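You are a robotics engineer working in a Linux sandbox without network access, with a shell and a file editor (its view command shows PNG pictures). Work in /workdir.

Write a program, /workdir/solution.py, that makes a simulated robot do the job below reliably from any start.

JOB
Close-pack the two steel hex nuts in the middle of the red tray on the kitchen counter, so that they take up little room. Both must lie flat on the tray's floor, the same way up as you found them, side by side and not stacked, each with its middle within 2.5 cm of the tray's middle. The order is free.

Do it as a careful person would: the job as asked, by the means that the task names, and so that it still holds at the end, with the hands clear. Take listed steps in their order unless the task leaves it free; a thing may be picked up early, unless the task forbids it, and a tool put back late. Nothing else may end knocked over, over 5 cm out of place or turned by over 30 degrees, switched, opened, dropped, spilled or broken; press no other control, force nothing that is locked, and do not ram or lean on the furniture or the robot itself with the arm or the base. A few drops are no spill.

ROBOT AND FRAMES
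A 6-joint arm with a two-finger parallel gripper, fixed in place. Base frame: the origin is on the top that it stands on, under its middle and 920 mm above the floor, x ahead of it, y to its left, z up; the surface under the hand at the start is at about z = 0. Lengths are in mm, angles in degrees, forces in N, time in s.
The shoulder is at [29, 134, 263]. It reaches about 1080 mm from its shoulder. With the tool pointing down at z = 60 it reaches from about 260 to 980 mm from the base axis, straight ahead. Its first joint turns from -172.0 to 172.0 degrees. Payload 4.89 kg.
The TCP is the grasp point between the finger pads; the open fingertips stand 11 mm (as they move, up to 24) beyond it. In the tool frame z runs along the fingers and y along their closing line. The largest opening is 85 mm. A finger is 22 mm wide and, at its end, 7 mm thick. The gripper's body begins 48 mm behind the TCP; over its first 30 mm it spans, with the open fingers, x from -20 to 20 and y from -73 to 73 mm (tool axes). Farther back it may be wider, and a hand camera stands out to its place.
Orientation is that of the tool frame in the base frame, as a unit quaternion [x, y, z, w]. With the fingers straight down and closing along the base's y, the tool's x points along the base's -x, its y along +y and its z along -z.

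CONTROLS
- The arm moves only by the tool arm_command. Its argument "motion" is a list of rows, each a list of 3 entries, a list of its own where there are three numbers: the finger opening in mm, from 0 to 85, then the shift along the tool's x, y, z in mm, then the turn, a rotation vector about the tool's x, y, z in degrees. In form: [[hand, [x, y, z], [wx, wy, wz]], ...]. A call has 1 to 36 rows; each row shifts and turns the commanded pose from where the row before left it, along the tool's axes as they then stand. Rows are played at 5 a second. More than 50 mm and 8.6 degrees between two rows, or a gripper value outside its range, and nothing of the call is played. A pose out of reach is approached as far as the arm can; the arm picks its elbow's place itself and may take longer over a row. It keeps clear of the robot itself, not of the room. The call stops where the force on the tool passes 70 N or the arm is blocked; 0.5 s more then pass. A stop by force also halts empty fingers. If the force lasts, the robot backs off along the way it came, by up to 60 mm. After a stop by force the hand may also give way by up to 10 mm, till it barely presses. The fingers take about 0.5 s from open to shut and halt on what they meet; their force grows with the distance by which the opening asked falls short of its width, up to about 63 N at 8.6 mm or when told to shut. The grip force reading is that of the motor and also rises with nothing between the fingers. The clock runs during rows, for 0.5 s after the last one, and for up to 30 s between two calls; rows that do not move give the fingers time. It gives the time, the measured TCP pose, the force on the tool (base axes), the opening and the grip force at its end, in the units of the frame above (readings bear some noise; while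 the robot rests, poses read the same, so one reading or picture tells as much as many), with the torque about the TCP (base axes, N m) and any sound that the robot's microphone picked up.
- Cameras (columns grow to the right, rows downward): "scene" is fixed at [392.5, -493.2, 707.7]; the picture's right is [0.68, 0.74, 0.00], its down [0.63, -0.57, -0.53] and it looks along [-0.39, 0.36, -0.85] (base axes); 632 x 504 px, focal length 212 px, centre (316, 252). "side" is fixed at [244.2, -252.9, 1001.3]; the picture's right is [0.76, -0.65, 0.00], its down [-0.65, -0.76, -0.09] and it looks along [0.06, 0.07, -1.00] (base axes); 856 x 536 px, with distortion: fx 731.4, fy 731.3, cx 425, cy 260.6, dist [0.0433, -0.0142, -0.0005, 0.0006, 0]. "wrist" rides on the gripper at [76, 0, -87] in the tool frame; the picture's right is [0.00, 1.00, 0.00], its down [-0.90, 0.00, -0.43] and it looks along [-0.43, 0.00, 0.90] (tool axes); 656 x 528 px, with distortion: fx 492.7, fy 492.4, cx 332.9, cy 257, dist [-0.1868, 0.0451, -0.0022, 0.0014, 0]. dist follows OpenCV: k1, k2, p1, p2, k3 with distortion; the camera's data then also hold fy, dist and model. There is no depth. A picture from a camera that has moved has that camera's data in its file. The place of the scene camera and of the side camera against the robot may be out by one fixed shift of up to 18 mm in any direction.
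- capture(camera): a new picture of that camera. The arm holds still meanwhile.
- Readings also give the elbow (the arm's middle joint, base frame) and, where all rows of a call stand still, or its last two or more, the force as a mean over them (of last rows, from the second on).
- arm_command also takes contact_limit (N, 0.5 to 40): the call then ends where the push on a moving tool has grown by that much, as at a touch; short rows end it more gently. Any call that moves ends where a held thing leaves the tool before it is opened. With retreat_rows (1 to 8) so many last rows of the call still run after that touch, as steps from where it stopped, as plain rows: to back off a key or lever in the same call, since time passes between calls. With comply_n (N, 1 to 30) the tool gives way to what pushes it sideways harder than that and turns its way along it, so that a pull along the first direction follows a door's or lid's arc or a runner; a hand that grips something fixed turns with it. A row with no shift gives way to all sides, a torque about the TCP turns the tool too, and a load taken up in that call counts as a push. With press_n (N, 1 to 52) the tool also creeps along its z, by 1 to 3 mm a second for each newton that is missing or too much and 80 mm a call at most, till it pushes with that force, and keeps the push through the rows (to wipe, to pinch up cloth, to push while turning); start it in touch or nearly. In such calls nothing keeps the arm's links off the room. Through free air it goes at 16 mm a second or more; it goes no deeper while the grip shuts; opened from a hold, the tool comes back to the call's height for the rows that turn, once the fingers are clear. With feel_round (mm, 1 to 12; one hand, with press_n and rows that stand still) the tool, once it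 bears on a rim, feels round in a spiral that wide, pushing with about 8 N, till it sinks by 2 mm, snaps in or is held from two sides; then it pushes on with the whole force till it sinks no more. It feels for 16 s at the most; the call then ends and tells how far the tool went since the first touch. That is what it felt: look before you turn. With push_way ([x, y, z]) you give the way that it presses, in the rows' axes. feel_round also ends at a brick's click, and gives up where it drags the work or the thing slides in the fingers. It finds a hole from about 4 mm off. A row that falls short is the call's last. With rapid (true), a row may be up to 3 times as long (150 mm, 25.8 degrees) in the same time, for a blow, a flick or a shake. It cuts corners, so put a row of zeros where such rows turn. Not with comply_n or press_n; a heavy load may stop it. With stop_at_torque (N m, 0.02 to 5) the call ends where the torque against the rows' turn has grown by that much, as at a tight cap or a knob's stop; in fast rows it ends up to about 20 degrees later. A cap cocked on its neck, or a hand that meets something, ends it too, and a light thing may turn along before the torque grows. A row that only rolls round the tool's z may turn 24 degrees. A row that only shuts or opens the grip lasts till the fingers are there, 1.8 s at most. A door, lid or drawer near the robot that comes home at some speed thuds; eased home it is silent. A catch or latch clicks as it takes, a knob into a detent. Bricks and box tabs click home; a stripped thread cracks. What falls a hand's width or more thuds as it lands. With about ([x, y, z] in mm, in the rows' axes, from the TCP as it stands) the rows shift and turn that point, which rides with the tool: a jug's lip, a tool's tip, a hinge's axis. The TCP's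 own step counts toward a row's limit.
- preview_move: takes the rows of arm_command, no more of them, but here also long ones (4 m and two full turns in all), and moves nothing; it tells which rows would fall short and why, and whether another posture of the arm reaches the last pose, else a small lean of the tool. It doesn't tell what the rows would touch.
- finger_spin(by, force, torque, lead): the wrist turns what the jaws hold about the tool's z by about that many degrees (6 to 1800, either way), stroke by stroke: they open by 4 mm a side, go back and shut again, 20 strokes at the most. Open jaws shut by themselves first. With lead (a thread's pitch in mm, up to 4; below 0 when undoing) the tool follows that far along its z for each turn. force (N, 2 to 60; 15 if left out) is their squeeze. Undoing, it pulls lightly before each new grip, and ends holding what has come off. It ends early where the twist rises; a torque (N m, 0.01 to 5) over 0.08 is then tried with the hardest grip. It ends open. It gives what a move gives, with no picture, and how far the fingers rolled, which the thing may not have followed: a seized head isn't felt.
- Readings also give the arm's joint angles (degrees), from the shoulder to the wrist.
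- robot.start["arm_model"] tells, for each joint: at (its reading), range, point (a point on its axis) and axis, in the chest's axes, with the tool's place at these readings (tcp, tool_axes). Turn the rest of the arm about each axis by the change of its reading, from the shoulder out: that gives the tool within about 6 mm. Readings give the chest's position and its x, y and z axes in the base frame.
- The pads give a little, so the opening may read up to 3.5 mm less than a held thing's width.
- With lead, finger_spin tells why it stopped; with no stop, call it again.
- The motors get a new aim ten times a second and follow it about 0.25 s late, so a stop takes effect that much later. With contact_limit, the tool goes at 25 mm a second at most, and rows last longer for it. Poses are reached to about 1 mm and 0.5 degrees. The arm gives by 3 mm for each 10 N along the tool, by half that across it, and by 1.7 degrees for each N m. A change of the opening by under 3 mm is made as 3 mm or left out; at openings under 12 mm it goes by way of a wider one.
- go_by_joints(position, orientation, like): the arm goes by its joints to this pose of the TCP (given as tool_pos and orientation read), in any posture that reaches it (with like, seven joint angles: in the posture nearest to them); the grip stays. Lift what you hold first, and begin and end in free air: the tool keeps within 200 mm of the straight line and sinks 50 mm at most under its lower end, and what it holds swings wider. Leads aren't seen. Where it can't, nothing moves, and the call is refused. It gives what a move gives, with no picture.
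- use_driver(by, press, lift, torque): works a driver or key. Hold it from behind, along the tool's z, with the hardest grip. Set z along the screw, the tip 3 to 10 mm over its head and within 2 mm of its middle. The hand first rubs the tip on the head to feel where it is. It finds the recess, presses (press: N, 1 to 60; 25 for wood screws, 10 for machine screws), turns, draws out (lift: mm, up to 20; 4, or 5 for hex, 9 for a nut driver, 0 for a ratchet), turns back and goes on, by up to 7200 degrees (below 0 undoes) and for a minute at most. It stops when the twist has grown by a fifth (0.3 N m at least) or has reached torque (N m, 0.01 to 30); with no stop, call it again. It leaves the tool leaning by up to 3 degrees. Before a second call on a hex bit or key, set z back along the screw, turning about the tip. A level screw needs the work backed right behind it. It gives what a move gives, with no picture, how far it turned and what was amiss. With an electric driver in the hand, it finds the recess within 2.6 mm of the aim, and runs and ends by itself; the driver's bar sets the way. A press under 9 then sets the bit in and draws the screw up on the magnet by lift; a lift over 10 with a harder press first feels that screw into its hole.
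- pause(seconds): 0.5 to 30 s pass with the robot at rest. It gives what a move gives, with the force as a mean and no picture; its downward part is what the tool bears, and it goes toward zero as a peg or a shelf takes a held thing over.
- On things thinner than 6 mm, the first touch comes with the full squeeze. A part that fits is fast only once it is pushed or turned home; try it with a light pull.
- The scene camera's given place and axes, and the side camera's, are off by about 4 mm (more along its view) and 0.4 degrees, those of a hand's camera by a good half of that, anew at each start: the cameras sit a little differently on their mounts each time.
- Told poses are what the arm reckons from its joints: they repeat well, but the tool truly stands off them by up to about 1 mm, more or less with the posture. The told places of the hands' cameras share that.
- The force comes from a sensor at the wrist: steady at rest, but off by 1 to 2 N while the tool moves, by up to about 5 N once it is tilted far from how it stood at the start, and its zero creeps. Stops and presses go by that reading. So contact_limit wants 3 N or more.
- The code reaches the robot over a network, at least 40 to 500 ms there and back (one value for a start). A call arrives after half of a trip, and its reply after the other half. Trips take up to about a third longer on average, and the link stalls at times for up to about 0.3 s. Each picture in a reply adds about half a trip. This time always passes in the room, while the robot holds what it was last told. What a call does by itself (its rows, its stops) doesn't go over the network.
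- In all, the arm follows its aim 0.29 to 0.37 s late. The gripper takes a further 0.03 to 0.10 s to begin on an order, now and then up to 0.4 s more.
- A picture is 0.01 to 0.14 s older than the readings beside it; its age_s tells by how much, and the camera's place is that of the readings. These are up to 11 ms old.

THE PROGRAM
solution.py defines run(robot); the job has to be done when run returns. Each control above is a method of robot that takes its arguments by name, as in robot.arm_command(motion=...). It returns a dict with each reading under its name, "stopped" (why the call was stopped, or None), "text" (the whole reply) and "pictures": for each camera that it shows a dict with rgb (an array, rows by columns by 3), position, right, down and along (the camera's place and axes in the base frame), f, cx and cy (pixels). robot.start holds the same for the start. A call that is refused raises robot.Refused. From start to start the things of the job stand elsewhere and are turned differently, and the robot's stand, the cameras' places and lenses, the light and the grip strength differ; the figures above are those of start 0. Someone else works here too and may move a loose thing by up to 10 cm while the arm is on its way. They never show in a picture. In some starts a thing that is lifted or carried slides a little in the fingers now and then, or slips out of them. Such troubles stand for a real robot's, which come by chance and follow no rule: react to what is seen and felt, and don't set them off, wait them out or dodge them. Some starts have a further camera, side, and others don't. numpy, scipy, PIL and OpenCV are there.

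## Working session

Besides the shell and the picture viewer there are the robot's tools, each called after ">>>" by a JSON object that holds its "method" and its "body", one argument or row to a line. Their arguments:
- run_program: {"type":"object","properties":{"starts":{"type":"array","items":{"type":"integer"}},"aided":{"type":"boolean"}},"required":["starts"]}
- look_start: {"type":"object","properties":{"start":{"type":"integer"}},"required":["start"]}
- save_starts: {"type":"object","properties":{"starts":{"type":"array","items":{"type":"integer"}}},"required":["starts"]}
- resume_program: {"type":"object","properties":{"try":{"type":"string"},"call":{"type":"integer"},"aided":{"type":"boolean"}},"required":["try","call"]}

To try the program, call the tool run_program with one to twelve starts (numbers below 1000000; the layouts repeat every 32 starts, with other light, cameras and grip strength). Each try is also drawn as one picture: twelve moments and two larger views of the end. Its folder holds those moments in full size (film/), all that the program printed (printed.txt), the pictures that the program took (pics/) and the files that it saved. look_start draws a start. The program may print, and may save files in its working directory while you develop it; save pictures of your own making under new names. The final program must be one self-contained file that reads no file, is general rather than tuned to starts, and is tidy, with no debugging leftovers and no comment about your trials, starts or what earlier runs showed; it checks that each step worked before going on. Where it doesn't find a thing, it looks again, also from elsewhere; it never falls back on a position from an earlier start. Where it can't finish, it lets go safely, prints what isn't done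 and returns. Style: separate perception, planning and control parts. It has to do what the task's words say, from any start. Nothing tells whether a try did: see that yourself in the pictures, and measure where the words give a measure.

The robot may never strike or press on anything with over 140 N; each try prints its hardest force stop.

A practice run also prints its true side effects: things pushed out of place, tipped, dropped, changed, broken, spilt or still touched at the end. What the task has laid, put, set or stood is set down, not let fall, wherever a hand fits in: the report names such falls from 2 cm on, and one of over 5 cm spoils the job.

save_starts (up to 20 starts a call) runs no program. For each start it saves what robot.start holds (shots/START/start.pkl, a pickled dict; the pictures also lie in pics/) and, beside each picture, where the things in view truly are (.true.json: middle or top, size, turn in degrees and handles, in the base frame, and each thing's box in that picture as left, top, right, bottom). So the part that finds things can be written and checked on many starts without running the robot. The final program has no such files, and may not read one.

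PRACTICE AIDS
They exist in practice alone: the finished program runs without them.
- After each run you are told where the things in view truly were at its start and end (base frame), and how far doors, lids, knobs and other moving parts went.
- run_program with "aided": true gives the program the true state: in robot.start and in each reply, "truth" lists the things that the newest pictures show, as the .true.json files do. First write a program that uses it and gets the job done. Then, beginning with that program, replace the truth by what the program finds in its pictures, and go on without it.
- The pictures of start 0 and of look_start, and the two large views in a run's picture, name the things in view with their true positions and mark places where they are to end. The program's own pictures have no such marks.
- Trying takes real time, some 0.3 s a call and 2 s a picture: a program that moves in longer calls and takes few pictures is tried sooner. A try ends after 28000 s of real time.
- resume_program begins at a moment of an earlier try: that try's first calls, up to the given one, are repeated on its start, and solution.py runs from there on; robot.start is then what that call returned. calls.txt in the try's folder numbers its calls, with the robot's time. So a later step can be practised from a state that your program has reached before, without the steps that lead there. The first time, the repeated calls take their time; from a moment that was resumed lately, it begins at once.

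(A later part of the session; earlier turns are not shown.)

>>> {"method": "run_program", "body": {
  "starts": [23,24,25,26,27,28,29,30,31,38]
}}

```text
start 23: the program ran to its end; ended at 76 s after 55 calls; force stops 0; side effects: none; picture: runs/019_start23/film.png
truly, at the start (base frame, mm): axle nut middle [440.0, -260.0, 8.0], turned 15.0 degrees; glass tray top [480.0, -340.0, 4.0], turned 90.0 degrees; axle nut middle [440.0, -420.0, 8.0], turned 45.0 degrees; glass tray middle [480.0, -340.0, 9.0], turned 90.0 degrees; juice jug middle [688.0, -390.0, 95.0], turned 60.0 degrees; cleaning cloth middle [502.0, -627.0, 1.0], its own corners [[414.0, -723.0, 3.0], [609.0, -695.0, 1.0], [588.0, -538.0, 1.0], [394.0, -565.0, 1.0]], 100% lying open; clear tub middle [700.0, -570.0, 63.0], turned 20.0 degrees; serving spoon middle [807.0, -358.0, 163.0], turned -113.0 degrees
truly, at the end (base frame, mm): axle nut middle [481.0, -351.0, 8.0], turned 29.0 degrees; glass tray top [480.0, -340.0, 4.0], turned 90.0 degrees; axle nut middle [480.0, -332.0, 8.0], turned 29.0 degrees; glass tray middle [480.0, -340.0, 9.0], turned 90.0 degrees; juice jug middle [688.0, -390.0, 95.0], turned 60.0 degrees; serving spoon middle [807.0, -358.0, 163.0], turned -113.0 degrees; cleaning cloth middle [502.0, -627.0, 1.0], its own corners [[414.0, -723.0, 3.0], [609.0, -695.0, 1.0], [588.0, -538.0, 1.0], [394.0, -565.0, 1.0]], 100% lying open; clear tub middle [700.0, -570.0, 63.0], turned 20.0 degrees
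Done: the nuts lie flat to flat, 11 and 8 mm from the tray's middle.

start 24: the program ran to its end; ended at 78 s after 56 calls; force stops 0; side effects: none; picture: runs/019_start24/film.png
truly, at the start (base frame, mm): axle nut middle [440.0, -260.0, 8.0], turned 15.0 degrees; glass tray top [480.0, -340.0, 4.0], turned 90.0 degrees; axle nut middle [440.0, -420.0, 8.0], turned 45.0 degrees; juice jug middle [688.0, -390.0, 95.0], turned 60.0 degrees; glass tray middle [480.0, -340.0, 9.0], turned 90.0 degrees; serving spoon middle [807.0, -358.0, 163.0], turned -113.0 degrees; clear tub middle [700.0, -570.0, 63.0], turned 20.0 degrees; wooden paddle middle [851.0, -416.0, 141.0], turned 0.0 degrees; plate middle [835.0, -173.0, 359.0], turned 0.0 degrees; serving spoon middle [894.0, -358.0, 179.0], turned 112.0 degrees; cleaning cloth middle [502.0, -627.0, 1.0], its own corners [[414.0, -723.0, 3.0], [609.0, -695.0, 1.0], [588.0, -538.0, 1.0], [394.0, -565.0, 1.0]], 100% lying open; utensil crock middle [850.0, -380.0, 80.0], turned 0.0 degrees; plate middle [835.0, -142.0, 359.0], turned 0.0 degrees; teaspoon middle [853.0, -499.0, 94.0], turned -120.0 degrees; plastic bowl middle [805.0, -100.0, 159.0], turned 0.0 degrees; plate middle [835.0, -111.0, 359.0], turned 0.0 degrees
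truly, at the end (base frame, mm): axle nut middle [478.0, -350.0, 8.0], turned 30.0 degrees; glass tray top [480.0, -340.0, 4.0], turned 90.0 degrees; axle nut middle [478.0, -331.0, 8.0], turned 30.0 degrees; glass tray middle [480.0, -340.0, 9.0], turned 90.0 degrees; juice jug middle [688.0, -390.0, 95.0], turned 60.0 degrees; serving spoon middle [807.0, -358.0, 163.0], turned -113.0 degrees; cleaning cloth middle [502.0, -627.0, 1.0], its own corners [[414.0, -723.0, 3.0], [609.0, -695.0, 1.0], [588.0, -538.0, 1.0], [394.0, -565.0, 1.0]], 100% lying open; clear tub middle [700.0, -570.0, 63.0], turned 20.0 degrees
Done: the nuts lie flat to flat, 10 and 9 mm from the tray's middle.

start 25: the program ran to its end; ended at 80 s after 56 calls; force stops 0; side effects: none; picture: runs/019_start25/film.png
truly, at the start (base frame, mm): axle nut middle [440.0, -260.0, 8.0], turned 15.0 degrees; glass tray top [480.0, -340.0, 4.0], turned 90.0 degrees; axle nut middle [440.0, -420.0, 8.0], turned 45.0 degrees
truly, at the end (base frame, mm): axle nut middle [479.0, -348.0, 8.0], turned 30.0 degrees; glass tray top [480.0, -340.0, 4.0], turned 90.0 degrees; axle nut middle [480.0, -329.0, 8.0], turned 30.0 degrees; glass tray middle [480.0, -340.0, 9.0], turned 90.0 degrees; juice jug middle [688.0, -390.0, 95.0], turned 60.0 degrees; serving spoon middle [807.0, -358.0, 163.0], turned -113.0 degrees; cleaning cloth middle [502.0, -627.0, 1.0], its own corners [[414.0, -723.0, 3.0], [609.0, -695.0, 1.0], [588.0, -538.0, 1.0], [394.0, -565.0, 1.0]], 100% lying open; clear tub middle [700.0, -570.0, 63.0], turned 20.0 degrees
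Done: the nuts lie flat to flat, 8 and 11 mm from the tray's middle.

start 26: the program ran to its end; ended at 105 s after 59 calls; force stops 0; side effects: none; picture: runs/019_start26/film.png
truly, at the start (base frame, mm): axle nut middle [440.0, -260.0, 8.0], turned 15.0 degrees; glass tray top [480.0, -340.0, 4.0], turned 90.0 degrees; axle nut middle [440.0, -420.0, 8.0], turned 45.0 degrees
truly, at the end (base frame, mm): axle nut middle [479.0, -349.0, 8.0], turned 30.0 degrees; glass tray top [480.0, -340.0, 4.0], turned 90.0 degrees; axle nut middle [479.0, -330.0, 8.0], turned 30.0 degrees; glass tray middle [480.0, -340.0, 9.0], turned 90.0 degrees; juice jug middle [688.0, -390.0, 95.0], turned 60.0 degrees; serving spoon middle [807.0, -358.0, 163.0], turned -113.0 degrees; cleaning cloth middle [502.0, -627.0, 1.0], its own corners [[414.0, -723.0, 3.0], [609.0, -695.0, 1.0], [588.0, -538.0, 1.0], [394.0, -565.0, 1.0]], 100% lying open; clear tub middle [700.0, -570.0, 63.0], turned 20.0 degrees
Looking again: a nut is no longer where it was.
Done: the nuts lie flat to flat, 9 and 10 mm from the tray's middle.

start 27: the program ran to its end; ended at 93 s after 64 calls; force stops 0; side effects: none; picture: runs/019_start27/film.png
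truly, at the start (base frame, mm): axle nut middle [440.0, -260.0, 8.0], turned 15.0 degrees; glass tray top [480.0, -340.0, 4.0], turned 90.0 degrees; axle nut middle [440.0, -420.0, 8.0], turned 45.0 degrees; glass tray middle [480.0, -340.0, 9.0], turned 90.0 degrees; juice jug middle [688.0, -390.0, 95.0], turned 60.0 degrees; cleaning cloth middle [502.0, -627.0, 1.0], its own corners [[414.0, -723.0, 3.0], [609.0, -695.0, 1.0], [588.0, -538.0, 1.0], [394.0, -565.0, 1.0]], 100% lying open
truly, at the end (base frame, mm): axle nut middle [481.0, -349.0, 8.0], turned -30.0 degrees; glass tray top [480.0, -340.0, 4.0], turned 90.0 degrees; axle nut middle [479.0, -330.0, 8.0], turned 30.0 degrees; glass tray middle [480.0, -340.0, 9.0], turned 90.0 degrees; juice jug middle [688.0, -390.0, 95.0], turned 60.0 degrees; serving spoon middle [807.0, -358.0, 163.0], turned -113.0 degrees; cleaning cloth middle [502.0, -627.0, 1.0], its own corners [[414.0, -723.0, 3.0], [609.0, -695.0, 1.0], [588.0, -538.0, 1.0], [394.0, -565.0, 1.0]], 100% lying open; clear tub middle [700.0, -570.0, 63.0], turned 20.0 degrees; plate middle [835.0, -173.0, 359.0], turned 0.0 degrees
Looking again: the nut isn't between the fingers.
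Done: the nuts lie flat to flat, 10 and 10 mm from the tray's middle.

start 28: the program ran to its end; ended at 103 s after 55 calls; force stops 0; side effects: none; picture: runs/019_start28/film.png
truly, at the start (base frame, mm): axle nut middle [440.0, -260.0, 8.0], turned 15.0 degrees; glass tray top [480.0, -340.0, 4.0], turned 90.0 degrees; axle nut middle [440.0, -420.0, 8.0], turned 45.0 degrees
truly, at the end (base frame, mm): axle nut middle [479.0, -349.0, 8.0], turned 91.0 degrees; glass tray top [480.0, -340.0, 4.0], turned 90.0 degrees; axle nut middle [480.0, -330.0, 8.0], turned 31.0 degrees; glass tray middle [480.0, -340.0, 9.0], turned 90.0 degrees; juice jug middle [688.0, -390.0, 95.0], turned 60.0 degrees; cleaning cloth middle [502.0, -627.0, 1.0], its own corners [[414.0, -723.0, 3.0], [609.0, -695.0, 1.0], [588.0, -538.0, 1.0], [394.0, -565.0, 1.0]], 100% lying open; clear tub middle [700.0, -570.0, 63.0], turned 20.0 degrees
Done: the nuts lie flat to flat, 10 and 9 mm from the tray's middle.

start 29: the program ran to its end; ended at 83 s after 56 calls; force stops 0; side effects: none; picture: runs/019_start29/film.png
truly, at the start (base frame, mm): axle nut middle [440.0, -260.0, 8.0], turned 15.0 degrees; glass tray top [480.0, -340.0, 4.0], turned 90.0 degrees; axle nut middle [440.0, -420.0, 8.0], turned 45.0 degrees; glass tray middle [480.0, -340.0, 9.0], turned 90.0 degrees; plastic bowl middle [805.0, -100.0, 159.0], turned 0.0 degrees; juice jug middle [688.0, -390.0, 95.0], turned 60.0 degrees; plastic bowl middle [805.0, 70.0, 164.0], turned 0.0 degrees; plate middle [835.0, -111.0, 359.0], turned 0.0 degrees; plate middle [835.0, -80.0, 359.0], turned 0.0 degrees; plate middle [835.0, -142.0, 359.0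], turned 0.0 degrees; plate middle [835.0, -49.0, 359.0], turned 0.0 degrees; plate middle [835.0, -173.0, 359.0], turned 0.0 degrees; plate middle [835.0, -18.0, 359.0], turned 0.0 degrees; plate middle [835.0, 13.0, 359.0], turned 0.0 degrees; plate middle [835.0, 44.0, 359.0], turned 0.0 degrees
truly, at the end (base frame, mm): axle nut middle [477.0, -349.0, 8.0], turned 30.0 degrees; glass tray top [480.0, -340.0, 4.0], turned 90.0 degrees; axle nut middle [478.0, -330.0, 8.0], turned 30.0 degrees; glass tray middle [480.0, -340.0, 9.0], turned 90.0 degrees; juice jug middle [688.0, -390.0, 95.0], turned 60.0 degrees; serving spoon middle [807.0, -358.0, 163.0], turned -113.0 degrees; cleaning cloth middle [502.0, -627.0, 1.0], its own corners [[414.0, -723.0, 3.0], [609.0, -695.0, 1.0], [588.0, -538.0, 1.0], [394.0, -565.0, 1.0]], 100% lying open; clear tub middle [700.0, -570.0, 63.0], turned 20.0 degrees
Done: the nuts lie flat to flat, 10 and 10 mm from the tray's middle.

start 30: the program ran to its end; ended at 98 s after 60 calls; force stops 0; side effects: none; picture: runs/019_start30/film.png
truly, at the start (base frame, mm): axle nut middle [440.0, -260.0, 8.0], turned 15.0 degrees; glass tray top [480.0, -340.0, 4.0], turned 90.0 degrees; axle nut middle [440.0, -420.0, 8.0], turned 45.0 degrees; plastic bowl middle [805.0, -100.0, 159.0], turned 0.0 degrees; plastic bowl middle [805.0, 70.0, 164.0], turned 0.0 degrees; plate middle [835.0, -49.0, 359.0], turned 0.0 degrees; plate middle [835.0, -80.0, 359.0], turned 0.0 degrees; plate middle [835.0, -18.0, 359.0], turned 0.0 degrees; plate middle [835.0, -111.0, 359.0], turned 0.0 degrees; plate middle [835.0, 13.0, 359.0], turned 0.0 degrees; plate middle [835.0, -142.0, 359.0], turned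 0.0 degrees; plate middle [835.0, 44.0, 359.0], turned 0.0 degrees; plate middle [835.0, -173.0, 359.0], turned 0.0 degrees; plate middle [835.0, 75.0, 359.0], turned 0.0 degrees; plate middle [835.0, 106.0, 359.0], turned 0.0 degrees; plastic bowl middle [805.0, 215.0, 154.0], turned 0.0 degrees
truly, at the end (base frame, mm): axle nut middle [478.0, -351.0, 8.0], turned 30.0 degrees; glass tray top [480.0, -340.0, 4.0], turned 90.0 degrees; axle nut middle [479.0, -332.0, 8.0], turned 30.0 degrees; glass tray middle [480.0, -340.0, 9.0], turned 90.0 degrees; juice jug middle [688.0, -390.0, 95.0], turned 60.0 degrees; serving spoon middle [807.0, -358.0, 163.0], turned -113.0 degrees; cleaning cloth middle [502.0, -627.0, 1.0], its own corners [[414.0, -723.0, 3.0], [609.0, -695.0, 1.0], [588.0, -538.0, 1.0], [394.0, -565.0, 1.0]], 100% lying open; clear tub middle [700.0, -570.0, 63.0], turned 20.0 degrees
Looking again: a nut is no longer where it was.
Done: the nuts lie flat to flat, 11 and 8 mm from the tray's middle.

start 31: the program ran to its end; ended at 90 s after 55 calls; force stops 0; side effects: none; picture: runs/019_start31/film.png
truly, at the start (base frame, mm): axle nut middle [440.0, -260.0, 8.0], turned 15.0 degrees; glass tray top [480.0, -340.0, 4.0], turned 90.0 degrees; axle nut middle [440.0, -420.0, 8.0], turned 45.0 degrees; plastic bowl middle [805.0, -100.0, 159.0], turned 0.0 degrees; plate middle [835.0, -111.0, 359.0], turned 0.0 degrees; plate middle [835.0, -142.0, 359.0], turned 0.0 degrees; plate middle [835.0, -80.0, 359.0], turned 0.0 degrees; plate middle [835.0, -173.0, 359.0], turned 0.0 degrees; plate middle [835.0, -49.0, 359.0], turned 0.0 degrees; plate middle [835.0, -18.0, 359.0], turned 0.0 degrees;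 plate middle [835.0, 13.0, 359.0], turned 0.0 degrees; plate middle [835.0, 44.0, 359.0], turned 0.0 degrees; plastic bowl middle [805.0, 70.0, 164.0], turned 0.0 degrees; plate middle [835.0, 75.0, 359.0], turned 0.0 degrees; plate middle [835.0, 106.0, 359.0], turned 0.0 degrees; juice jug middle [688.0, -390.0, 95.0], turned 60.0 degrees
truly, at the end (base frame, mm): axle nut middle [479.0, -350.0, 8.0], turned 30.0 degrees; glass tray top [480.0, -340.0, 4.0], turned 90.0 degrees; axle nut middle [479.0, -331.0, 8.0], turned 30.0 degrees; glass tray middle [480.0, -340.0, 9.0], turned 90.0 degrees; juice jug middle [688.0, -390.0, 95.0], turned 60.0 degrees; serving spoon middle [807.0, -358.0, 163.0], turned -113.0 degrees; cleaning cloth middle [502.0, -627.0, 1.0], its own corners [[414.0, -723.0, 3.0], [609.0, -695.0, 1.0], [588.0, -538.0, 1.0], [394.0, -565.0, 1.0]], 100% lying open; clear tub middle [700.0, -570.0, 63.0], turned 20.0 degrees
Done: the nuts lie flat to flat, 10 and 9 mm from the tray's middle.

start 38: the program ran to its end; ended at 84 s after 55 calls; force stops 0; side effects: none; picture: runs/019_start38/film.png
truly, at the start (base frame, mm): axle nut middle [440.0, -260.0, 8.0], turned 15.0 degrees; glass tray top [480.0, -340.0, 4.0], turned 90.0 degrees; axle nut middle [440.0, -420.0, 8.0], turned 45.0 degrees; plate middle [835.0, -80.0, 359.0], turned 0.0 degrees; plastic bowl middle [805.0, -100.0, 159.0], turned 0.0 degrees; plate middle [835.0, -49.0, 359.0], turned 0.0 degrees; plate middle [835.0, -111.0, 359.0], turned 0.0 degrees; plate middle [835.0, -18.0, 359.0], turned 0.0 degrees; plate middle [835.0, -142.0, 359.0], turned 0.0 degrees; plate middle [835.0, 13.0, 359.0], turned 0.0 degrees; plate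 middle [835.0, -173.0, 359.0], turned 0.0 degrees; plate middle [835.0, 44.0, 359.0], turned 0.0 degrees; plastic bowl middle [805.0, 70.0, 164.0], turned 0.0 degrees; plate middle [835.0, 75.0, 359.0], turned 0.0 degrees; plate middle [835.0, 106.0, 359.0], turned 0.0 degrees; serving spoon middle [807.0, -358.0, 163.0], turned -113.0 degrees
truly, at the end (base frame, mm): axle nut middle [479.0, -349.0, 8.0], turned 30.0 degrees; glass tray top [480.0, -340.0, 4.0], turned 90.0 degrees; axle nut middle [478.0, -330.0, 8.0], turned 30.0 degrees; glass tray middle [480.0, -340.0, 9.0], turned 90.0 degrees; juice jug middle [688.0, -390.0, 95.0], turned 60.0 degrees; serving spoon middle [807.0, -358.0, 163.0], turned -113.0 degrees; cleaning cloth middle [502.0, -627.0, 1.0], its own corners [[414.0, -723.0, 3.0], [609.0, -695.0, 1.0], [588.0, -538.0, 1.0], [394.0, -565.0, 1.0]], 100% lying open; clear tub middle [700.0, -570.0, 63.0], turned 20.0 degrees; plate middle [835.0, -173.0, 359.0], turned 0.0 degrees
Done: the nuts lie flat to flat, 10 and 10 mm from the tray's middle.
```

```bash
cd /workdir && cat mk.sh && sh mk.sh && wc solution.py && cat solution.py | head -420
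```

```text
cd /workdir
cat src/a_head.py src/b_perception.py > per.py
cat src/a_head.py src/b_perception.py src/c_planning.py src/d_control.py > solution.py
[ "$1" = d ] && cat src/z_debug.py >> solution.py
python3 -c "import solution"
  684  3669 30499 solution.py
"""Close-pack the two hex nuts in the middle of the red tray.

Each nut is set down beside the tray's middle with a flat facing the other, then the
fingers slide the two together. Every step begins and ends with a look at the tray.
Lengths are in mm and angles in degrees, in the base frame.
"""
from contextlib import suppress
from dataclasses import dataclass
from itertools import product

import cv2
import numpy as np
from scipy import ndimage, optimize
from scipy.spatial.transform import Rotation

NUT_FLATS = 19.0
NUT_CORNERS = 22.0
NUT_HEIGHT = 9.0
NUT_BORE = 11.0
TRAY_SIDES = (240.0, 270.0)
TRAY_RIM = 18.0
TRAY_WALL = 14.0
TRAY_FLOOR = 4.0


def unit(angle):
    return np.array([np.cos(np.radians(angle)), np.sin(np.radians(angle))])


def plane_axes(angle):
    """Rows: the direction of the angle, and the direction to its left."""
    return np.array([unit(angle), unit(angle + 90)])


def wrap(angle, period):
    return (angle + period / 2) % period - period / 2


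def bearing(point, origin):
    return float(np.degrees(np.arctan2(point[1] - origin[1], point[0] - origin[0])))


def distance(a, b):
    return float(np.linalg.norm(np.subtract(a, b)))


# ---------------------------------------------------------------- perception

@dataclass
class Tray:
    centre: np.ndarray
    yaw: float
    sides: np.ndarray
    misfit: float

    def depth(self, points):
        """How far the points lie inside the outer edge (below zero: outside)."""
        local = (np.asarray(points) - self.centre) @ plane_axes(self.yaw).T
        return np.min(self.sides / 2 - np.abs(local), axis=-1)


@dataclass
class Nut:
    centre: np.ndarray
    yaw: float  # direction in which one of its flats faces
    score: float


class TopView:
    """A picture redrawn to scale on a level plane; rows run along y, columns along x."""

    def __init__(self, picture, centre, half, height, step):
        self.step = step
        self.origin = np.asarray(centre, float) - half
        ticks = np.arange(0, 2 * half + step / 2, step)
        x, y = np.meshgrid(self.origin[0] + ticks, self.origin[1] + ticks)
        u, v, ahead = project(picture, np.dstack([x, y, np.full_like(x, height)]))
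        rgb = np.asarray(picture["rgb"], np.float32)
        self.seen = ahead & (u >= 0) & (v >= 0) & (u <= rgb.shape[1] - 1) & (v <= rgb.shape[0] - 1)
        self.rgb = cv2.remap(rgb, u.astype(np.float32), v.astype(np.float32), cv2.INTER_LINEAR,
                             borderMode=cv2.BORDER_REPLICATE)

    def place(self, pixels):
        return self.origin + np.asarray(pixels, float) * self.step

    def sample(self, image, points):
        pixels = (np.asarray(points) - self.origin) / self.step
        return ndimage.map_coordinates(image, [pixels[..., 1], pixels[..., 0]], order=1, mode="nearest")

    def blurred(self, sigma):
        return cv2.GaussianBlur(self.rgb, (0, 0), sigma / self.step)


def project(picture, points):
    """Pixel columns and rows of the points, and whether they lie ahead of the lens."""
    axes = np.array([picture["right"], picture["down"], picture["along"]], float)
    local = (points - np.asarray(picture["position"], float)) @ axes.T
    depth = np.maximum(local[..., 2], 1.0)
    x, y = local[..., 0] / depth, local[..., 1] / depth
    r2 = x * x + y * y
    widest = 1.4 * np.hypot(*np.shape(picture["rgb"])[:2]) / 2 / picture["f"]
    ahead = (local[..., 2] > 1.0) & (r2 < widest ** 2)
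    x, y, r2 = x * ahead, y * ahead, r2 * ahead
    k1, k2, p1, p2, k3 = (list(picture.get("dist", ())) + [0.0] * 5)[:5]
    radial = 1 + r2 * (k1 + r2 * (k2 + r2 * k3))
    u = picture["f"] * (x * radial + 2 * p1 * x * y + p2 * (r2 + 2 * x * x)) + picture["cx"]
    v = picture.get("fy", picture["f"]) * (y * radial + p1 * (r2 + 2 * y * y) + 2 * p2 * x * y) + picture["cy"]
    return u, v, ahead


def lightness(rgb):
    """Logarithmic, so that contrasts read the same in light and in shadow."""
    return np.log(rgb.mean(axis=-1) + 8)


def redness(rgb):
    """About 0 for grey and up to 1 for pure red, whatever the brightness."""
    red, green, blue = np.moveaxis(rgb, -1, 0)
    return (red - np.maximum(green, blue)) / (red + 25.0)


def fit_tray(view, outline):
    """The rectangle whose sides follow most of the outline."""
    points = view.place(outline)
    (column, row), sides, yaw = cv2.minAreaRect(outline.astype(np.float32))
    centre, sides = view.place([column, row]), np.array(sides) * view.step
    for _ in range(4):
        local = (points - centre) @ plane_axes(yaw).T
        edges, leans = np.zeros((2, 2)), []
        for axis in (0, 1):
            for end, sign in enumerate((-1, 1)):
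                along, across = local[:, 1 - axis], local[:, axis]
                side = (np.abs(along) < 0.36 * sides[1 - axis]) & (sign * across > 0.15 * sides[axis])
                if side.sum() < 8:
                    return None
                edges[axis, end] = np.median(across[side])
                order = np.argsort(along[side])
                gap = len(order) // 2
                rise, run = (part[side][order][gap:] - part[side][order][:-gap] for part in (across, along))
                leans.extend(np.arctan2(rise, run) * (1 if axis else -1))
        centre = centre + edges.mean(axis=1) @ plane_axes(yaw)
        sides = edges[:, 1] - edges[:, 0] + view.step
        yaw += np.degrees(np.median(leans))
    beyond = centre + np.vstack([np.diag(sides / 2 + 5), -np.diag(sides / 2 + 5)]) @ plane_axes(yaw)
    cut_off = view.sample(view.seen.astype(float), beyond).min() < 0.5
    misfit = np.abs(np.sort(sides) / TRAY_SIDES - 1).max() + 0.1 * cut_off
    return Tray(centre, yaw, sides, float(misfit))


def find_trays(picture, centre, half, step):
    """Red patches at counter height that could be the tray, the likeliest first."""
    view = TopView(picture, centre, half, TRAY_RIM, step)
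    red = ((redness(view.blurred(step)) > 0.27) & view.seen).astype(np.uint8)
    speck = cv2.getStructuringElement(cv2.MORPH_ELLIPSE, (int(12 / step) * 2 + 1,) * 2)
    red = cv2.morphologyEx(ndimage.binary_fill_holes(red).astype(np.uint8), cv2.MORPH_OPEN, speck)
    trays = []
    for outline in cv2.findContours(red, cv2.RETR_EXTERNAL, cv2.CHAIN_APPROX_NONE)[0]:
        area = cv2.contourArea(outline) * step ** 2
        tray = fit_tray(view, outline[:, 0]) if area > 0.25 * np.prod(TRAY_SIDES) else None
        if tray:
            tray.misfit += max(0.0, abs(area / np.prod(tray.sides) - 1) - 0.1)
            trays.append(tray)
    return sorted(trays, key=lambda tray: tray.misfit)


def fit_nut(picture, guess, height):
    """Centre from the rim of the bore, turn from the straight edges around it."""
    view = TopView(picture, guess, NUT_CORNERS, height, 0.25)
    rgb = view.blurred(0.4)
    light, red = lightness(rgb), redness(rgb)
    spokes = unit(np.arange(0, 360, 7.5)).T
    bore = NUT_BORE / 2

    def bore_steps(centre):
        return (view.sample(light, centre + spokes * (bore + 0.9))
                - view.sample(light, centre + spokes * (bore - 0.9)))

    centre = optimize.minimize(lambda c: -np.tanh(bore_steps(c)).mean(), guess, method="Nelder-Mead",
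                               options=dict(initial_simplex=guess + np.array([[0, 0], [1, 0], [0, 1]]),
                                            xatol=0.03, fatol=1e-4)).x
    rows, columns = np.indices(light.shape)
    radius = np.linalg.norm(view.place(np.dstack([columns, rows])) - centre, axis=2)
    band = (radius > NUT_FLATS / 2 - 1.5) & (radius < NUT_CORNERS / 2 + 0.7)
    if not view.seen[band].all():
        return None
    slopes = np.concatenate([(np.gradient(image, axis=1) + 1j * np.gradient(image, axis=0))[band]
                             for image in (red, 0.4 * light)])
    power = np.abs(slopes) ** 2
    sixfold = np.sum(power * np.exp(6j * np.angle(slopes))) / (power.sum() + 1e-9)
    contrast = np.percentile(bore_steps(centre), 25)
    score = float(min(contrast, 0.6) * abs(sixfold))
    return Nut(centre, float(np.degrees(np.angle(sixfold)) / 6), score) if score > 0.13 else None


def find_nuts(picture, centre, half, height):
    """Nuts that lie flat with their tops at this height, the clearest first."""
    view = TopView(picture, centre, half, height, 0.75)
    light = lightness(view.blurred(0.9))
    face = (NUT_BORE + NUT_FLATS) / 4
    shifts = np.round(unit(np.arange(0, 360, 30)).T * face / view.step).astype(int)
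    ring = np.sort([np.roll(light, shift, axis=(0, 1)) for shift in shifts], axis=0)[2]
    hole = (ring - cv2.GaussianBlur(light, (0, 0), 1.8 / view.step)) * view.seen
    peaks = np.argwhere((hole > 0.15) & (hole == ndimage.maximum_filter(hole, int(NUT_BORE / view.step))))
    peaks = sorted(peaks, key=lambda peak: -hole[tuple(peak)])[:30]
    fits = [fit_nut(picture, view.place(peak[::-1]), height) for peak in peaks]
    nuts = []
    for nut in sorted(filter(None, fits), key=lambda nut: -nut.score):
        if all(distance(nut.centre, other.centre) > NUT_BORE for other in nuts):
            nuts.append(nut)
    return nuts


def camera_error(sightings, height):
    """The hand camera's true place less its told one, at yaw 0, from one nut seen in several views.

    A sighting is the hand's yaw, the camera's place and the nut's apparent centre. The error
    turns with the hand while the nut stays where it is. None if the sightings don't agree.
    """
    model = np.vstack([np.column_stack([np.eye(2), -plane_axes(yaw).T, (camera[:2] - seen) / (camera[2] - height)])
                       for yaw, camera, seen in sightings])
    centres = np.concatenate([seen for _, _, seen in sightings])
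    solution = np.linalg.lstsq(model, centres, rcond=None)[0]
    agree = np.abs(model @ solution - centres).max() < 1.2 and np.linalg.norm(solution[2:]) < 16
    return solution[2:] if agree else None


# ------------------------------------------------------------------ planning

FINGER_WIDTH = 22.0
FINGER_DEPTH = 16.0  # with the link behind the pad
RELEASE_OPENING = 25.0
SLOT = 22.0  # the nuts are set down this far to either side of the middle
FOLDED = 250.0  # with the hand this near the first joint's axis, the elbow sticks out behind
SURVEY_HEIGHT = 290.0
SURVEY_BACK = 55.0  # the hand camera takes in the whole tray from this far short of its middle


@dataclass
class Grasp:
    centre: np.ndarray
    yaw: float
    opening: float
    cost: float


@dataclass
class Transfer:
    nut: Nut
    other: Nut
    target: np.ndarray


def tool_down(yaw):
    """Fingers straight down; at yaw 0 they close along the base's y."""
    return Rotation.from_euler("z", yaw, degrees=True) * Rotation.from_rotvec([0, np.pi, 0])


def tip_reach(opening):
    """How far the fingertips stand beyond the TCP; they swing on 57 mm links."""
    return np.sqrt(57.0 ** 2 - ((opening - 12) / 2) ** 2) - 32.7


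def swing_route(start, goal, axis):
    """Way points that keep to the goal's height and to its distance from the first joint's axis."""
    first, last = bearing(start, axis), bearing(goal, axis)
    radius = distance(goal[:2], axis)
    angles = np.linspace(first, last, int(abs(last - first) // 10) + 2)[1:]
    return [np.array([*(axis + radius * unit(angle)), goal[2]]) for angle in angles]


def within_reach(tray, axis):
    return FOLDED + SURVEY_BACK < distance(tray.centre, axis) < 850


def room_for_hand(centre, yaw, opening, other, tray):
    """The least gap between the lowered fingers and the other nut or the tray's wall."""
    half = np.array([FINGER_WIDTH / 2, opening / 2 + FINGER_DEPTH])
    axes = plane_axes(yaw)
    to_nut = np.linalg.norm(np.maximum(np.abs(axes @ (other.centre - centre)) - half, 0)) - NUT_CORNERS / 2
    depths = tray.depth(centre + (half * [[1, 1], [1, -1], [-1, 1], [-1, -1]]) @ axes)
    to_wall = depths.min() - TRAY_WALL if tray.depth(centre) > 0 else -depths.max()
    return min(to_nut, to_wall)


def plan_grasp(nut, other, tray):
    """A grip across two flats; narrower, askew or off centre only where room is short."""
    grasps = []
    for turn, skew, aside, opening in product((0, -60, 60), (0, -12, 12, -22, 22), (0, -5, 5), (38, 32, 27)):
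        yaw = wrap(nut.yaw - 90, 60) + turn + skew
        centre = nut.centre + aside * unit(yaw)
        room = room_for_hand(centre, yaw, opening, other, tray)
        if room > -2 and abs(yaw) <= 90:
            cost = 2 * max(0, 4 - room) + abs(yaw) / 30 + abs(skew) / 4 + abs(aside) / 3 + (38 - opening) / 6
            grasps.append(Grasp(centre, yaw, opening, cost))
    return min(grasps, key=lambda grasp: grasp.cost, default=None)


def pack_yaw(tray):
    """The hand's yaw for setting down and closing up: square to the tray."""
    return wrap(tray.yaw, 90)


def pack_place(nut, tray):
    """The nut's place from the tray's middle: across and along the row that the pair is to form."""
    return plane_axes(pack_yaw(tray)) @ (nut.centre - tray.centre)


def in_row(nut, tray):
    across, along = pack_place(nut, tray)
    return abs(across) < 6 and abs(along) < SLOT + 7 and abs(wrap(nut.yaw - 90 - pack_yaw(tray), 60)) < 10


def lined_up(nuts, tray, stagger=2.5):
    first, second = (pack_place(nut, tray) for nut in nuts)
    return all(in_row(nut, tray) for nut in nuts) and abs(first[0] - second[0]) < stagger


def packed(nuts, tray):
    """Flat against flat, one on either side of the tray's middle."""
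    first, second = (nut.centre for nut in nuts)
    return (lined_up(nuts, tray, stagger=4.0) and abs(distance(first, second) - NUT_FLATS) < 1.5
            and distance((first + second) / 2, tray.centre) < 8)


def plan_transfer(nuts, tray):
    """Which nut goes where next: opposite one that is in place, else to a slot, else out of the way."""
    def in_slot(nut):
        return in_row(nut, tray) and abs(pack_place(nut, tray)[1]) > SLOT - 5

    yaw, options = pack_yaw(tray), []
    for nut, other in (nuts, nuts[::-1]):
        grasp = plan_grasp(nut, other, tray)
        if grasp is None:
            continue
        across, along = pack_place(other, tray)
        places = [(2000, (0, -3 * SLOT)), (2000, (0, 3 * SLOT))]
        if in_slot(other):
            places.append((0, (across, -np.sign(along) * SLOT)))
        elif not in_slot(nut):
            places += [(1000, (0, -SLOT)), (1000, (0, SLOT))]
        for rank, place in places:
            target = tray.centre + np.array(place) @ plane_axes(yaw)
            way = distance(nut.centre, target)
            if room_for_hand(target, yaw, RELEASE_OPENING, other, tray) > -1 and (rank < 2000 or way > SLOT):
                options.append((rank + way + 10 * grasp.cost, Transfer(nut, other, target)))
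    return min(options, key=lambda option: option[0])[1] if options else None


def carry_route(start, target, other):
    """Way points that never take the held nut over the other one."""
    way = target - start
    share = np.clip((other.centre - start) @ way / max(way @ way, 1e-6), 0, 1)
    left = np.array([-way[1], way[0]]) / max(np.linalg.norm(way), 1e-6)
    offset = (start - other.centre) @ left
    if 0 < share < 1 and abs(offset) < 30:
        return [other.centre + left * np.copysign(45, offset), target]
    return [target]


# ------------------------------------------------------------------- control

class Setback(Exception):
    """A step didn't work out; the job goes on from a fresh look."""


class Stuck(Exception):
    """The job can't be finished."""


class Arm:
    """Moves in the base frame, on top of the robot's rows in the tool frame."""

    TOUCH = 4.0  # N
    SQUEEZE = 14.0  # the opening that is asked for to hold a nut

    def __init__(self, robot):
        self.robot = robot
        self.reading = robot.start
        self.opening = float(np.clip(robot.start["gripper_width"], 0, 85))
        self.bumps = 0
        self.camera_shift = np.zeros(3)  # correction of the hand camera's place, in the tool frame
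        self.axis = (np.array(robot.start["chest position"]) + robot.start["arm_model"]["point"][0])[:2]

    @property
    def position(self):
        return np.array(self.reading["tool_pos"], float)

    @property
    def rotation(self):
        return Rotation.from_quat(self.reading["orientation"])

    @property
    def width(self):
        return self.reading["gripper_width"]

    @property
    def holding(self):
        return self.opening == self.SQUEEZE and abs(self.width - NUT_FLATS) < 2.5

    def look(self):
        picture = self.robot.capture(camera="wrist")["pictures"]["wrist"]
        return dict(picture, position=picture["position"] + self.rotation.apply(self.camera_shift))

    def play(self, rows, **limits):
        """Play the rows; true if none of them was cut short."""
        for first in range(0, len(rows), 36):
            self.reading = self.robot.arm_command(motion=rows[first:first + 36], **limits)
            if self.reading["stopped"]:
                return False
        return True

    def rows_through(self, points, rotation, step):
        rows, here, turned = [], self.position, self.rotation
        for point in points:
            shift, turn = np.asarray(point) - here, (turned.inv() * rotation).as_rotvec()
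            count = int(max(1, np.ceil(np.linalg.norm(shift) / step), np.ceil(np.degrees(np.linalg.norm(turn)) / 8)))
            for done in range(count):
                axes = turned * Rotation.from_rotvec(turn * done / count)
                rows.append([self.opening, axes.inv().apply(shift / count).tolist(), np.degrees(turn / count).tolist()])
            here, turned = np.asarray(point), rotation
```

```bash
cd /workdir && sed -n 420,690p solution.py
```

```text
            here, turned = np.asarray(point), rotation
        return rows

    def still(self, opening):
        return [float(opening), [0, 0, 0], [0, 0, 0]]

    def move(self, points, yaw=None, step=30.0, within=4.0):
        """Go through the points in free air and make sure of arriving at the last."""
        rotation = self.rotation if yaw is None else tool_down(yaw)
        for _ in range(3):
            held = self.holding
            if not self.play(self.rows_through(points, rotation, step) + [self.still(self.opening)]):
                if held and not self.holding:
                    raise Setback("the nut slipped out of the fingers")
                self.bumps += 1
                raise (Setback if self.bumps < 2 else Stuck)(f"a move was cut short ({self.reading['stopped']})")
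            miss = distance(self.position, points[-1])
            if miss < within or miss > 15:
                break
            points = points[-1:]
        if miss > 4:
            raise Setback("the hand didn't get where it was sent")

    def rows_round(self, angle, count):
        """Rows that each turn the whole arm by the angle about its first joint."""
        spoke = self.position - [*self.axis, 0]
        shift = Rotation.from_euler("z", angle, degrees=True).apply(spoke) - spoke
        return [[self.opening, *self.rotation.inv().apply([shift, [0, 0, angle]]).tolist()]] * count

    def feel_way_round(self, heading):
        """Creep round with the arm folded, as no camera watches the elbow; back off at the first touch."""
        angle = heading - self.reading["joint angles"][0]
        step = np.copysign(0.15, angle)
        for _ in range(int(angle / step / 4)):
            if not self.play(self.rows_round(step, 4)) or "leant" in self.reading["text"]:
                self.play(self.rows_round(-4 * step, 8))
                raise Stuck("the arm can't turn towards the tray without pressing on something beside it")

    def rise(self, height, step=15.0, within=4.0):
        self.move([[*self.position[:2], height]], step=step, within=within)

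    def lower(self, height):
        """Go gently down to the height; true if the hand touched something on the way."""
        rows = self.rows_through([[*self.position[:2], height]], self.rotation, 2.0)
        return not self.play(rows, contact_limit=self.TOUCH)

    def grip(self, *openings):
        self.opening = float(openings[-1])
        self.play([self.still(opening) for opening in (*openings, self.opening)])


class Job:
    """Look, do one step, and look again, till the nuts are seen to be packed."""

    ROUNDS = 20
    HOVER = 76.0
    TIP_GAP = 1.5  # between the fingertips and the floor while the fingers work
    LIFT = 13.0
    VIEWPOINTS = ((0, 0, 0), (0, 0, 0), (-30, 0, 40), (0, -70, 20), (0, 70, 20), (-80, 0, 0), (30, 0, 40))

    def __init__(self, robot):
        self.robot = robot
        self.arm = Arm(robot)
        self.floor = TRAY_FLOOR
        self.floor_felt = False
        self.calibrated = False
        self.aim = None  # where the tray was last seen
        self.taken_from = None  # where the held nut came from, with the hand's yaw there

    def run(self):
        self.aim = self.locate_tray(self.robot.start["pictures"])
        for _ in range(self.ROUNDS):
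            try:
                tray, nuts = self.survey()
                if packed(nuts, tray):
                    return tray, nuts
                if not self.calibrated:
                    self.calibrate(max(nuts, key=lambda nut: tray.depth(nut.centre)))
                elif lined_up(nuts, tray):
                    self.close_up(tray)
                else:
                    self.transfer(plan_transfer(nuts, tray), tray)
            except Setback as setback:
                print(f"Looking again: {setback}.")
            self.withdraw()
        raise Stuck("repeated tries didn't get them there")

    def working_height(self, opening):
        """The TCP's height that leaves the fingertips just clear of the tray's floor."""
        return self.floor + tip_reach(opening) + self.TIP_GAP

    # Looking

    def locate_tray(self, pictures=None):
        """The tray's rough place by the fixed cameras, or None."""
        names = [name for name in self.robot.start["pictures"] if name != "wrist"]
        pictures = pictures or {name: self.robot.capture(camera=name)["pictures"][name] for name in names}
        trays = [tray for name in names for tray in find_trays(pictures[name], (0, 0), 1000, 4.0)
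                 if tray.misfit < 0.15 and within_reach(tray, self.arm.axis)]
        return min(trays, key=lambda tray: tray.misfit).centre if trays else None

    def view_from(self, point):
        """The hand camera's picture from there, and what looks most like the tray in it."""
        self.arm.opening = 85.0
        if distance(self.arm.position[:2], self.arm.axis) < FOLDED:
            self.arm.feel_way_round(bearing(point, self.arm.axis))
        self.arm.move(swing_route(self.arm.position, point, self.arm.axis), yaw=0)
        picture = self.arm.look()
        trays = [tray for tray in find_trays(picture, point[:2], 420, 1.0)
                 if tray.misfit < 0.5 and within_reach(tray, self.arm.axis)]
        return picture, trays[0] if trays else None

    def search_tray(self):
        """Look for the tray all over the counter, with every camera."""
        for angle in (-30, -55, -80, -10):
            _, tray = self.view_from([*(self.arm.axis + 460 * unit(angle)), SURVEY_HEIGHT])
            centre = self.locate_tray()
            if centre is not None or tray:
                return tray.centre if centre is None else centre
        raise Stuck("the red tray can't be found")

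    def survey(self):
        """The tray and both nuts as seen from above, from other viewpoints if need be."""
        for dx, dy, dz in self.VIEWPOINTS:
            if self.aim is None:
                self.aim = self.search_tray()
            picture, tray = self.view_from([*(self.aim + [dx - SURVEY_BACK, dy]), SURVEY_HEIGHT + dz])
            self.aim = tray.centre if tray else self.locate_tray()
            if tray and tray.misfit < 0.08:
                nuts = [nut for nut in find_nuts(picture, tray.centre, 250, self.floor + NUT_HEIGHT)
                        if tray.depth(nut.centre) > 0 or nut.score > 0.3]
                if len(nuts) >= 2:
                    return tray, nuts[:2]
        raise Stuck("the tray with two flat-lying nuts can't be made out")

    def nuts_near(self, picture, place, radius, raised=0.0):
        nuts = find_nuts(picture, place, radius + NUT_CORNERS, self.floor + NUT_HEIGHT + raised)
        return sorted((nut for nut in nuts if distance(nut.centre, place) < radius),
                      key=lambda nut: distance(nut.centre, place))

    def sight(self, nut, yaw, slack, aside=0.0):
        """Hover over the nut and measure it from near by; gives the camera's place too."""
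        self.arm.opening = 38.0
        self.arm.move([[*(nut.centre + aside * unit(yaw + 90)), self.floor + self.HOVER]], yaw)
        picture = self.arm.look()
        near = self.nuts_near(picture, nut.centre, slack)
        if not near:
            raise Setback("a nut is no longer where it was")
        return near[0], picture["position"]

    def calibrate(self, nut):
        sightings = []
        for yaw, aside in ((-35, 0), (0, -40), (0, 40), (35, 0)):
            seen, camera = self.sight(nut, yaw, 15, aside)
            sightings.append((yaw, camera, seen.centre))
        error = camera_error(sightings, self.floor + NUT_HEIGHT)
        if error is None:
            raise Setback("the views of a nut don't agree")
        self.arm.camera_shift += tool_down(0).inv().apply(error)
        self.calibrated = True

    # Handling

    def transfer(self, plan, tray):
        if plan is None:
            raise Stuck("there is no room to take hold of a nut")
        nut, _ = self.sight(plan.nut, plan_grasp(plan.nut, plan.other, tray).yaw, 6)
        grasp = plan_grasp(nut, plan.other, tray)
        if grasp is None:
            raise Setback("there is no room beside the nut")
        in_tray = tray.depth(nut.centre) > 0
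        self.pick(nut, grasp, in_tray)
        height = self.working_height(NUT_FLATS) + (self.LIFT if in_tray else TRAY_RIM)
        self.taken_from = [*grasp.centre, height], grasp.yaw
        self.arm.rise(height, step=8)
        route = carry_route(grasp.centre, plan.target, plan.other)
        self.arm.move([[*point, height] for point in route], pack_yaw(tray), step=15)
        self.place(plan, tray)

    def pick(self, nut, grasp, in_tray):
        """Feel for the surface with the fingers astride the nut, then close just above it."""
        arm, reach = self.arm, tip_reach(grasp.opening)
        expected = self.floor - (0 if in_tray else TRAY_FLOOR)
        arm.opening = float(grasp.opening)
        arm.move([[*grasp.centre, self.floor + reach + TRAY_RIM]], grasp.yaw, step=15, within=1.2)
        if not arm.lower(expected + reach - 8):
            raise Setback("the fingers found no surface beside the nut")
        surface = arm.position[2] - reach
        if surface > expected + (2.5 if self.floor_felt else 5.0):
            raise Setback("a finger met something above the floor")
        if in_tray:
            self.floor, self.floor_felt = surface, True
        arm.rise(surface + tip_reach(NUT_FLATS) + self.TIP_GAP, within=0.8)
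        if not self.nuts_near(arm.look(), nut.centre, 5, surface - self.floor):
            raise Setback("the nut isn't between the fingers")
        arm.grip(NUT_CORNERS + 3, NUT_CORNERS - 2, arm.SQUEEZE, arm.SQUEEZE)
        if not arm.holding:
            arm.grip(grasp.opening)
            raise Setback("the fingers didn't close on the nut's flats")

    def place(self, plan, tray):
        """Line the nut up as it sits in the fingers, lower it till it touches, and let go."""
        arm, yaw, rest = self.arm, pack_yaw(tray), self.working_height(NUT_FLATS)
        if not arm.holding:
            raise Setback("the nut slipped out of the fingers")
        here, picture = arm.position, arm.look()
        held = self.nuts_near(picture, here[:2], 12, here[2] - rest)
        beside = [nut for nut in self.nuts_near(picture, plan.other.centre, 5) if in_row(nut, tray)]
        if held:
            across = ((beside[0].centre if beside else plan.target) - held[0].centre) @ unit(yaw)
            arm.move([[*(here[:2] + across * unit(yaw)), here[2]]], yaw, within=0.8)
        arm.lower(rest - 8)
        if not arm.holding:
            raise Setback("the nut slipped out of the fingers")
        if arm.position[2] > rest + NUT_HEIGHT - 2:
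            raise Setback("the nut met something above the floor")
        arm.grip(RELEASE_OPENING)

    def close_up(self, tray):
        """Slide the nuts together between the fingers, which rise as their tips swing down."""
        arm, yaw = self.arm, pack_yaw(tray)
        pair, halfway = 2 * NUT_FLATS, 2 * NUT_FLATS + 14
        arm.opening = 78.0
        arm.move([[*tray.centre, self.floor + self.HOVER]], yaw)
        nuts = self.nuts_near(arm.look(), tray.centre, 2 * SLOT)
        if len(nuts) != 2 or not all(in_row(nut, tray) for nut in nuts):
            raise Setback("the nuts are no longer in a row")
        spot = tray.centre + unit(yaw) * np.mean([pack_place(nut, tray)[0] for nut in nuts])
        arm.move([[*spot, self.working_height(halfway) + NUT_HEIGHT]], yaw, step=15, within=1.2)
        if arm.lower(self.working_height(halfway)):
            raise Setback("a finger met something beside the nuts")
        arm.grip(*np.linspace(72, halfway, 5))
        arm.rise(self.working_height(pair), within=0.8)
        arm.grip(*np.linspace(halfway - 4, pair - 2, 4))
        width = arm.width
        arm.grip(pair + 10)
        if abs(width - pair) > 1.2:
            raise Setback(f"the pair measures {width:.1f} mm")

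    def withdraw(self):
        """Leave the hand empty and above the tray; a nut still held goes back where it came from."""
        arm = self.arm
        if arm.holding:
            point, yaw = self.taken_from
            with suppress(Setback):
                arm.rise(point[2])
                arm.move([point], yaw, step=15)
            arm.lower(self.working_height(NUT_FLATS) - TRAY_FLOOR - 8)
            arm.grip(RELEASE_OPENING)
        if arm.position[2] < self.floor + self.HOVER - 5:
            with suppress(Setback):
                arm.rise(self.floor + self.HOVER)


def run(robot):
    job = Job(robot)
    try:
        tray, nuts = job.run()
    except (Stuck, robot.Refused) as reason:
        with suppress(Stuck, robot.Refused):
            job.withdraw()
        print(f"Not done: the nuts are not packed in the tray's middle; {reason}.")
        return
    offsets = " and ".join(f"{distance(nut.centre, tray.centre):.0f}" for nut in nuts)
    print(f"Done: the nuts lie flat to flat, {offsets} mm from the tray's middle.")
```

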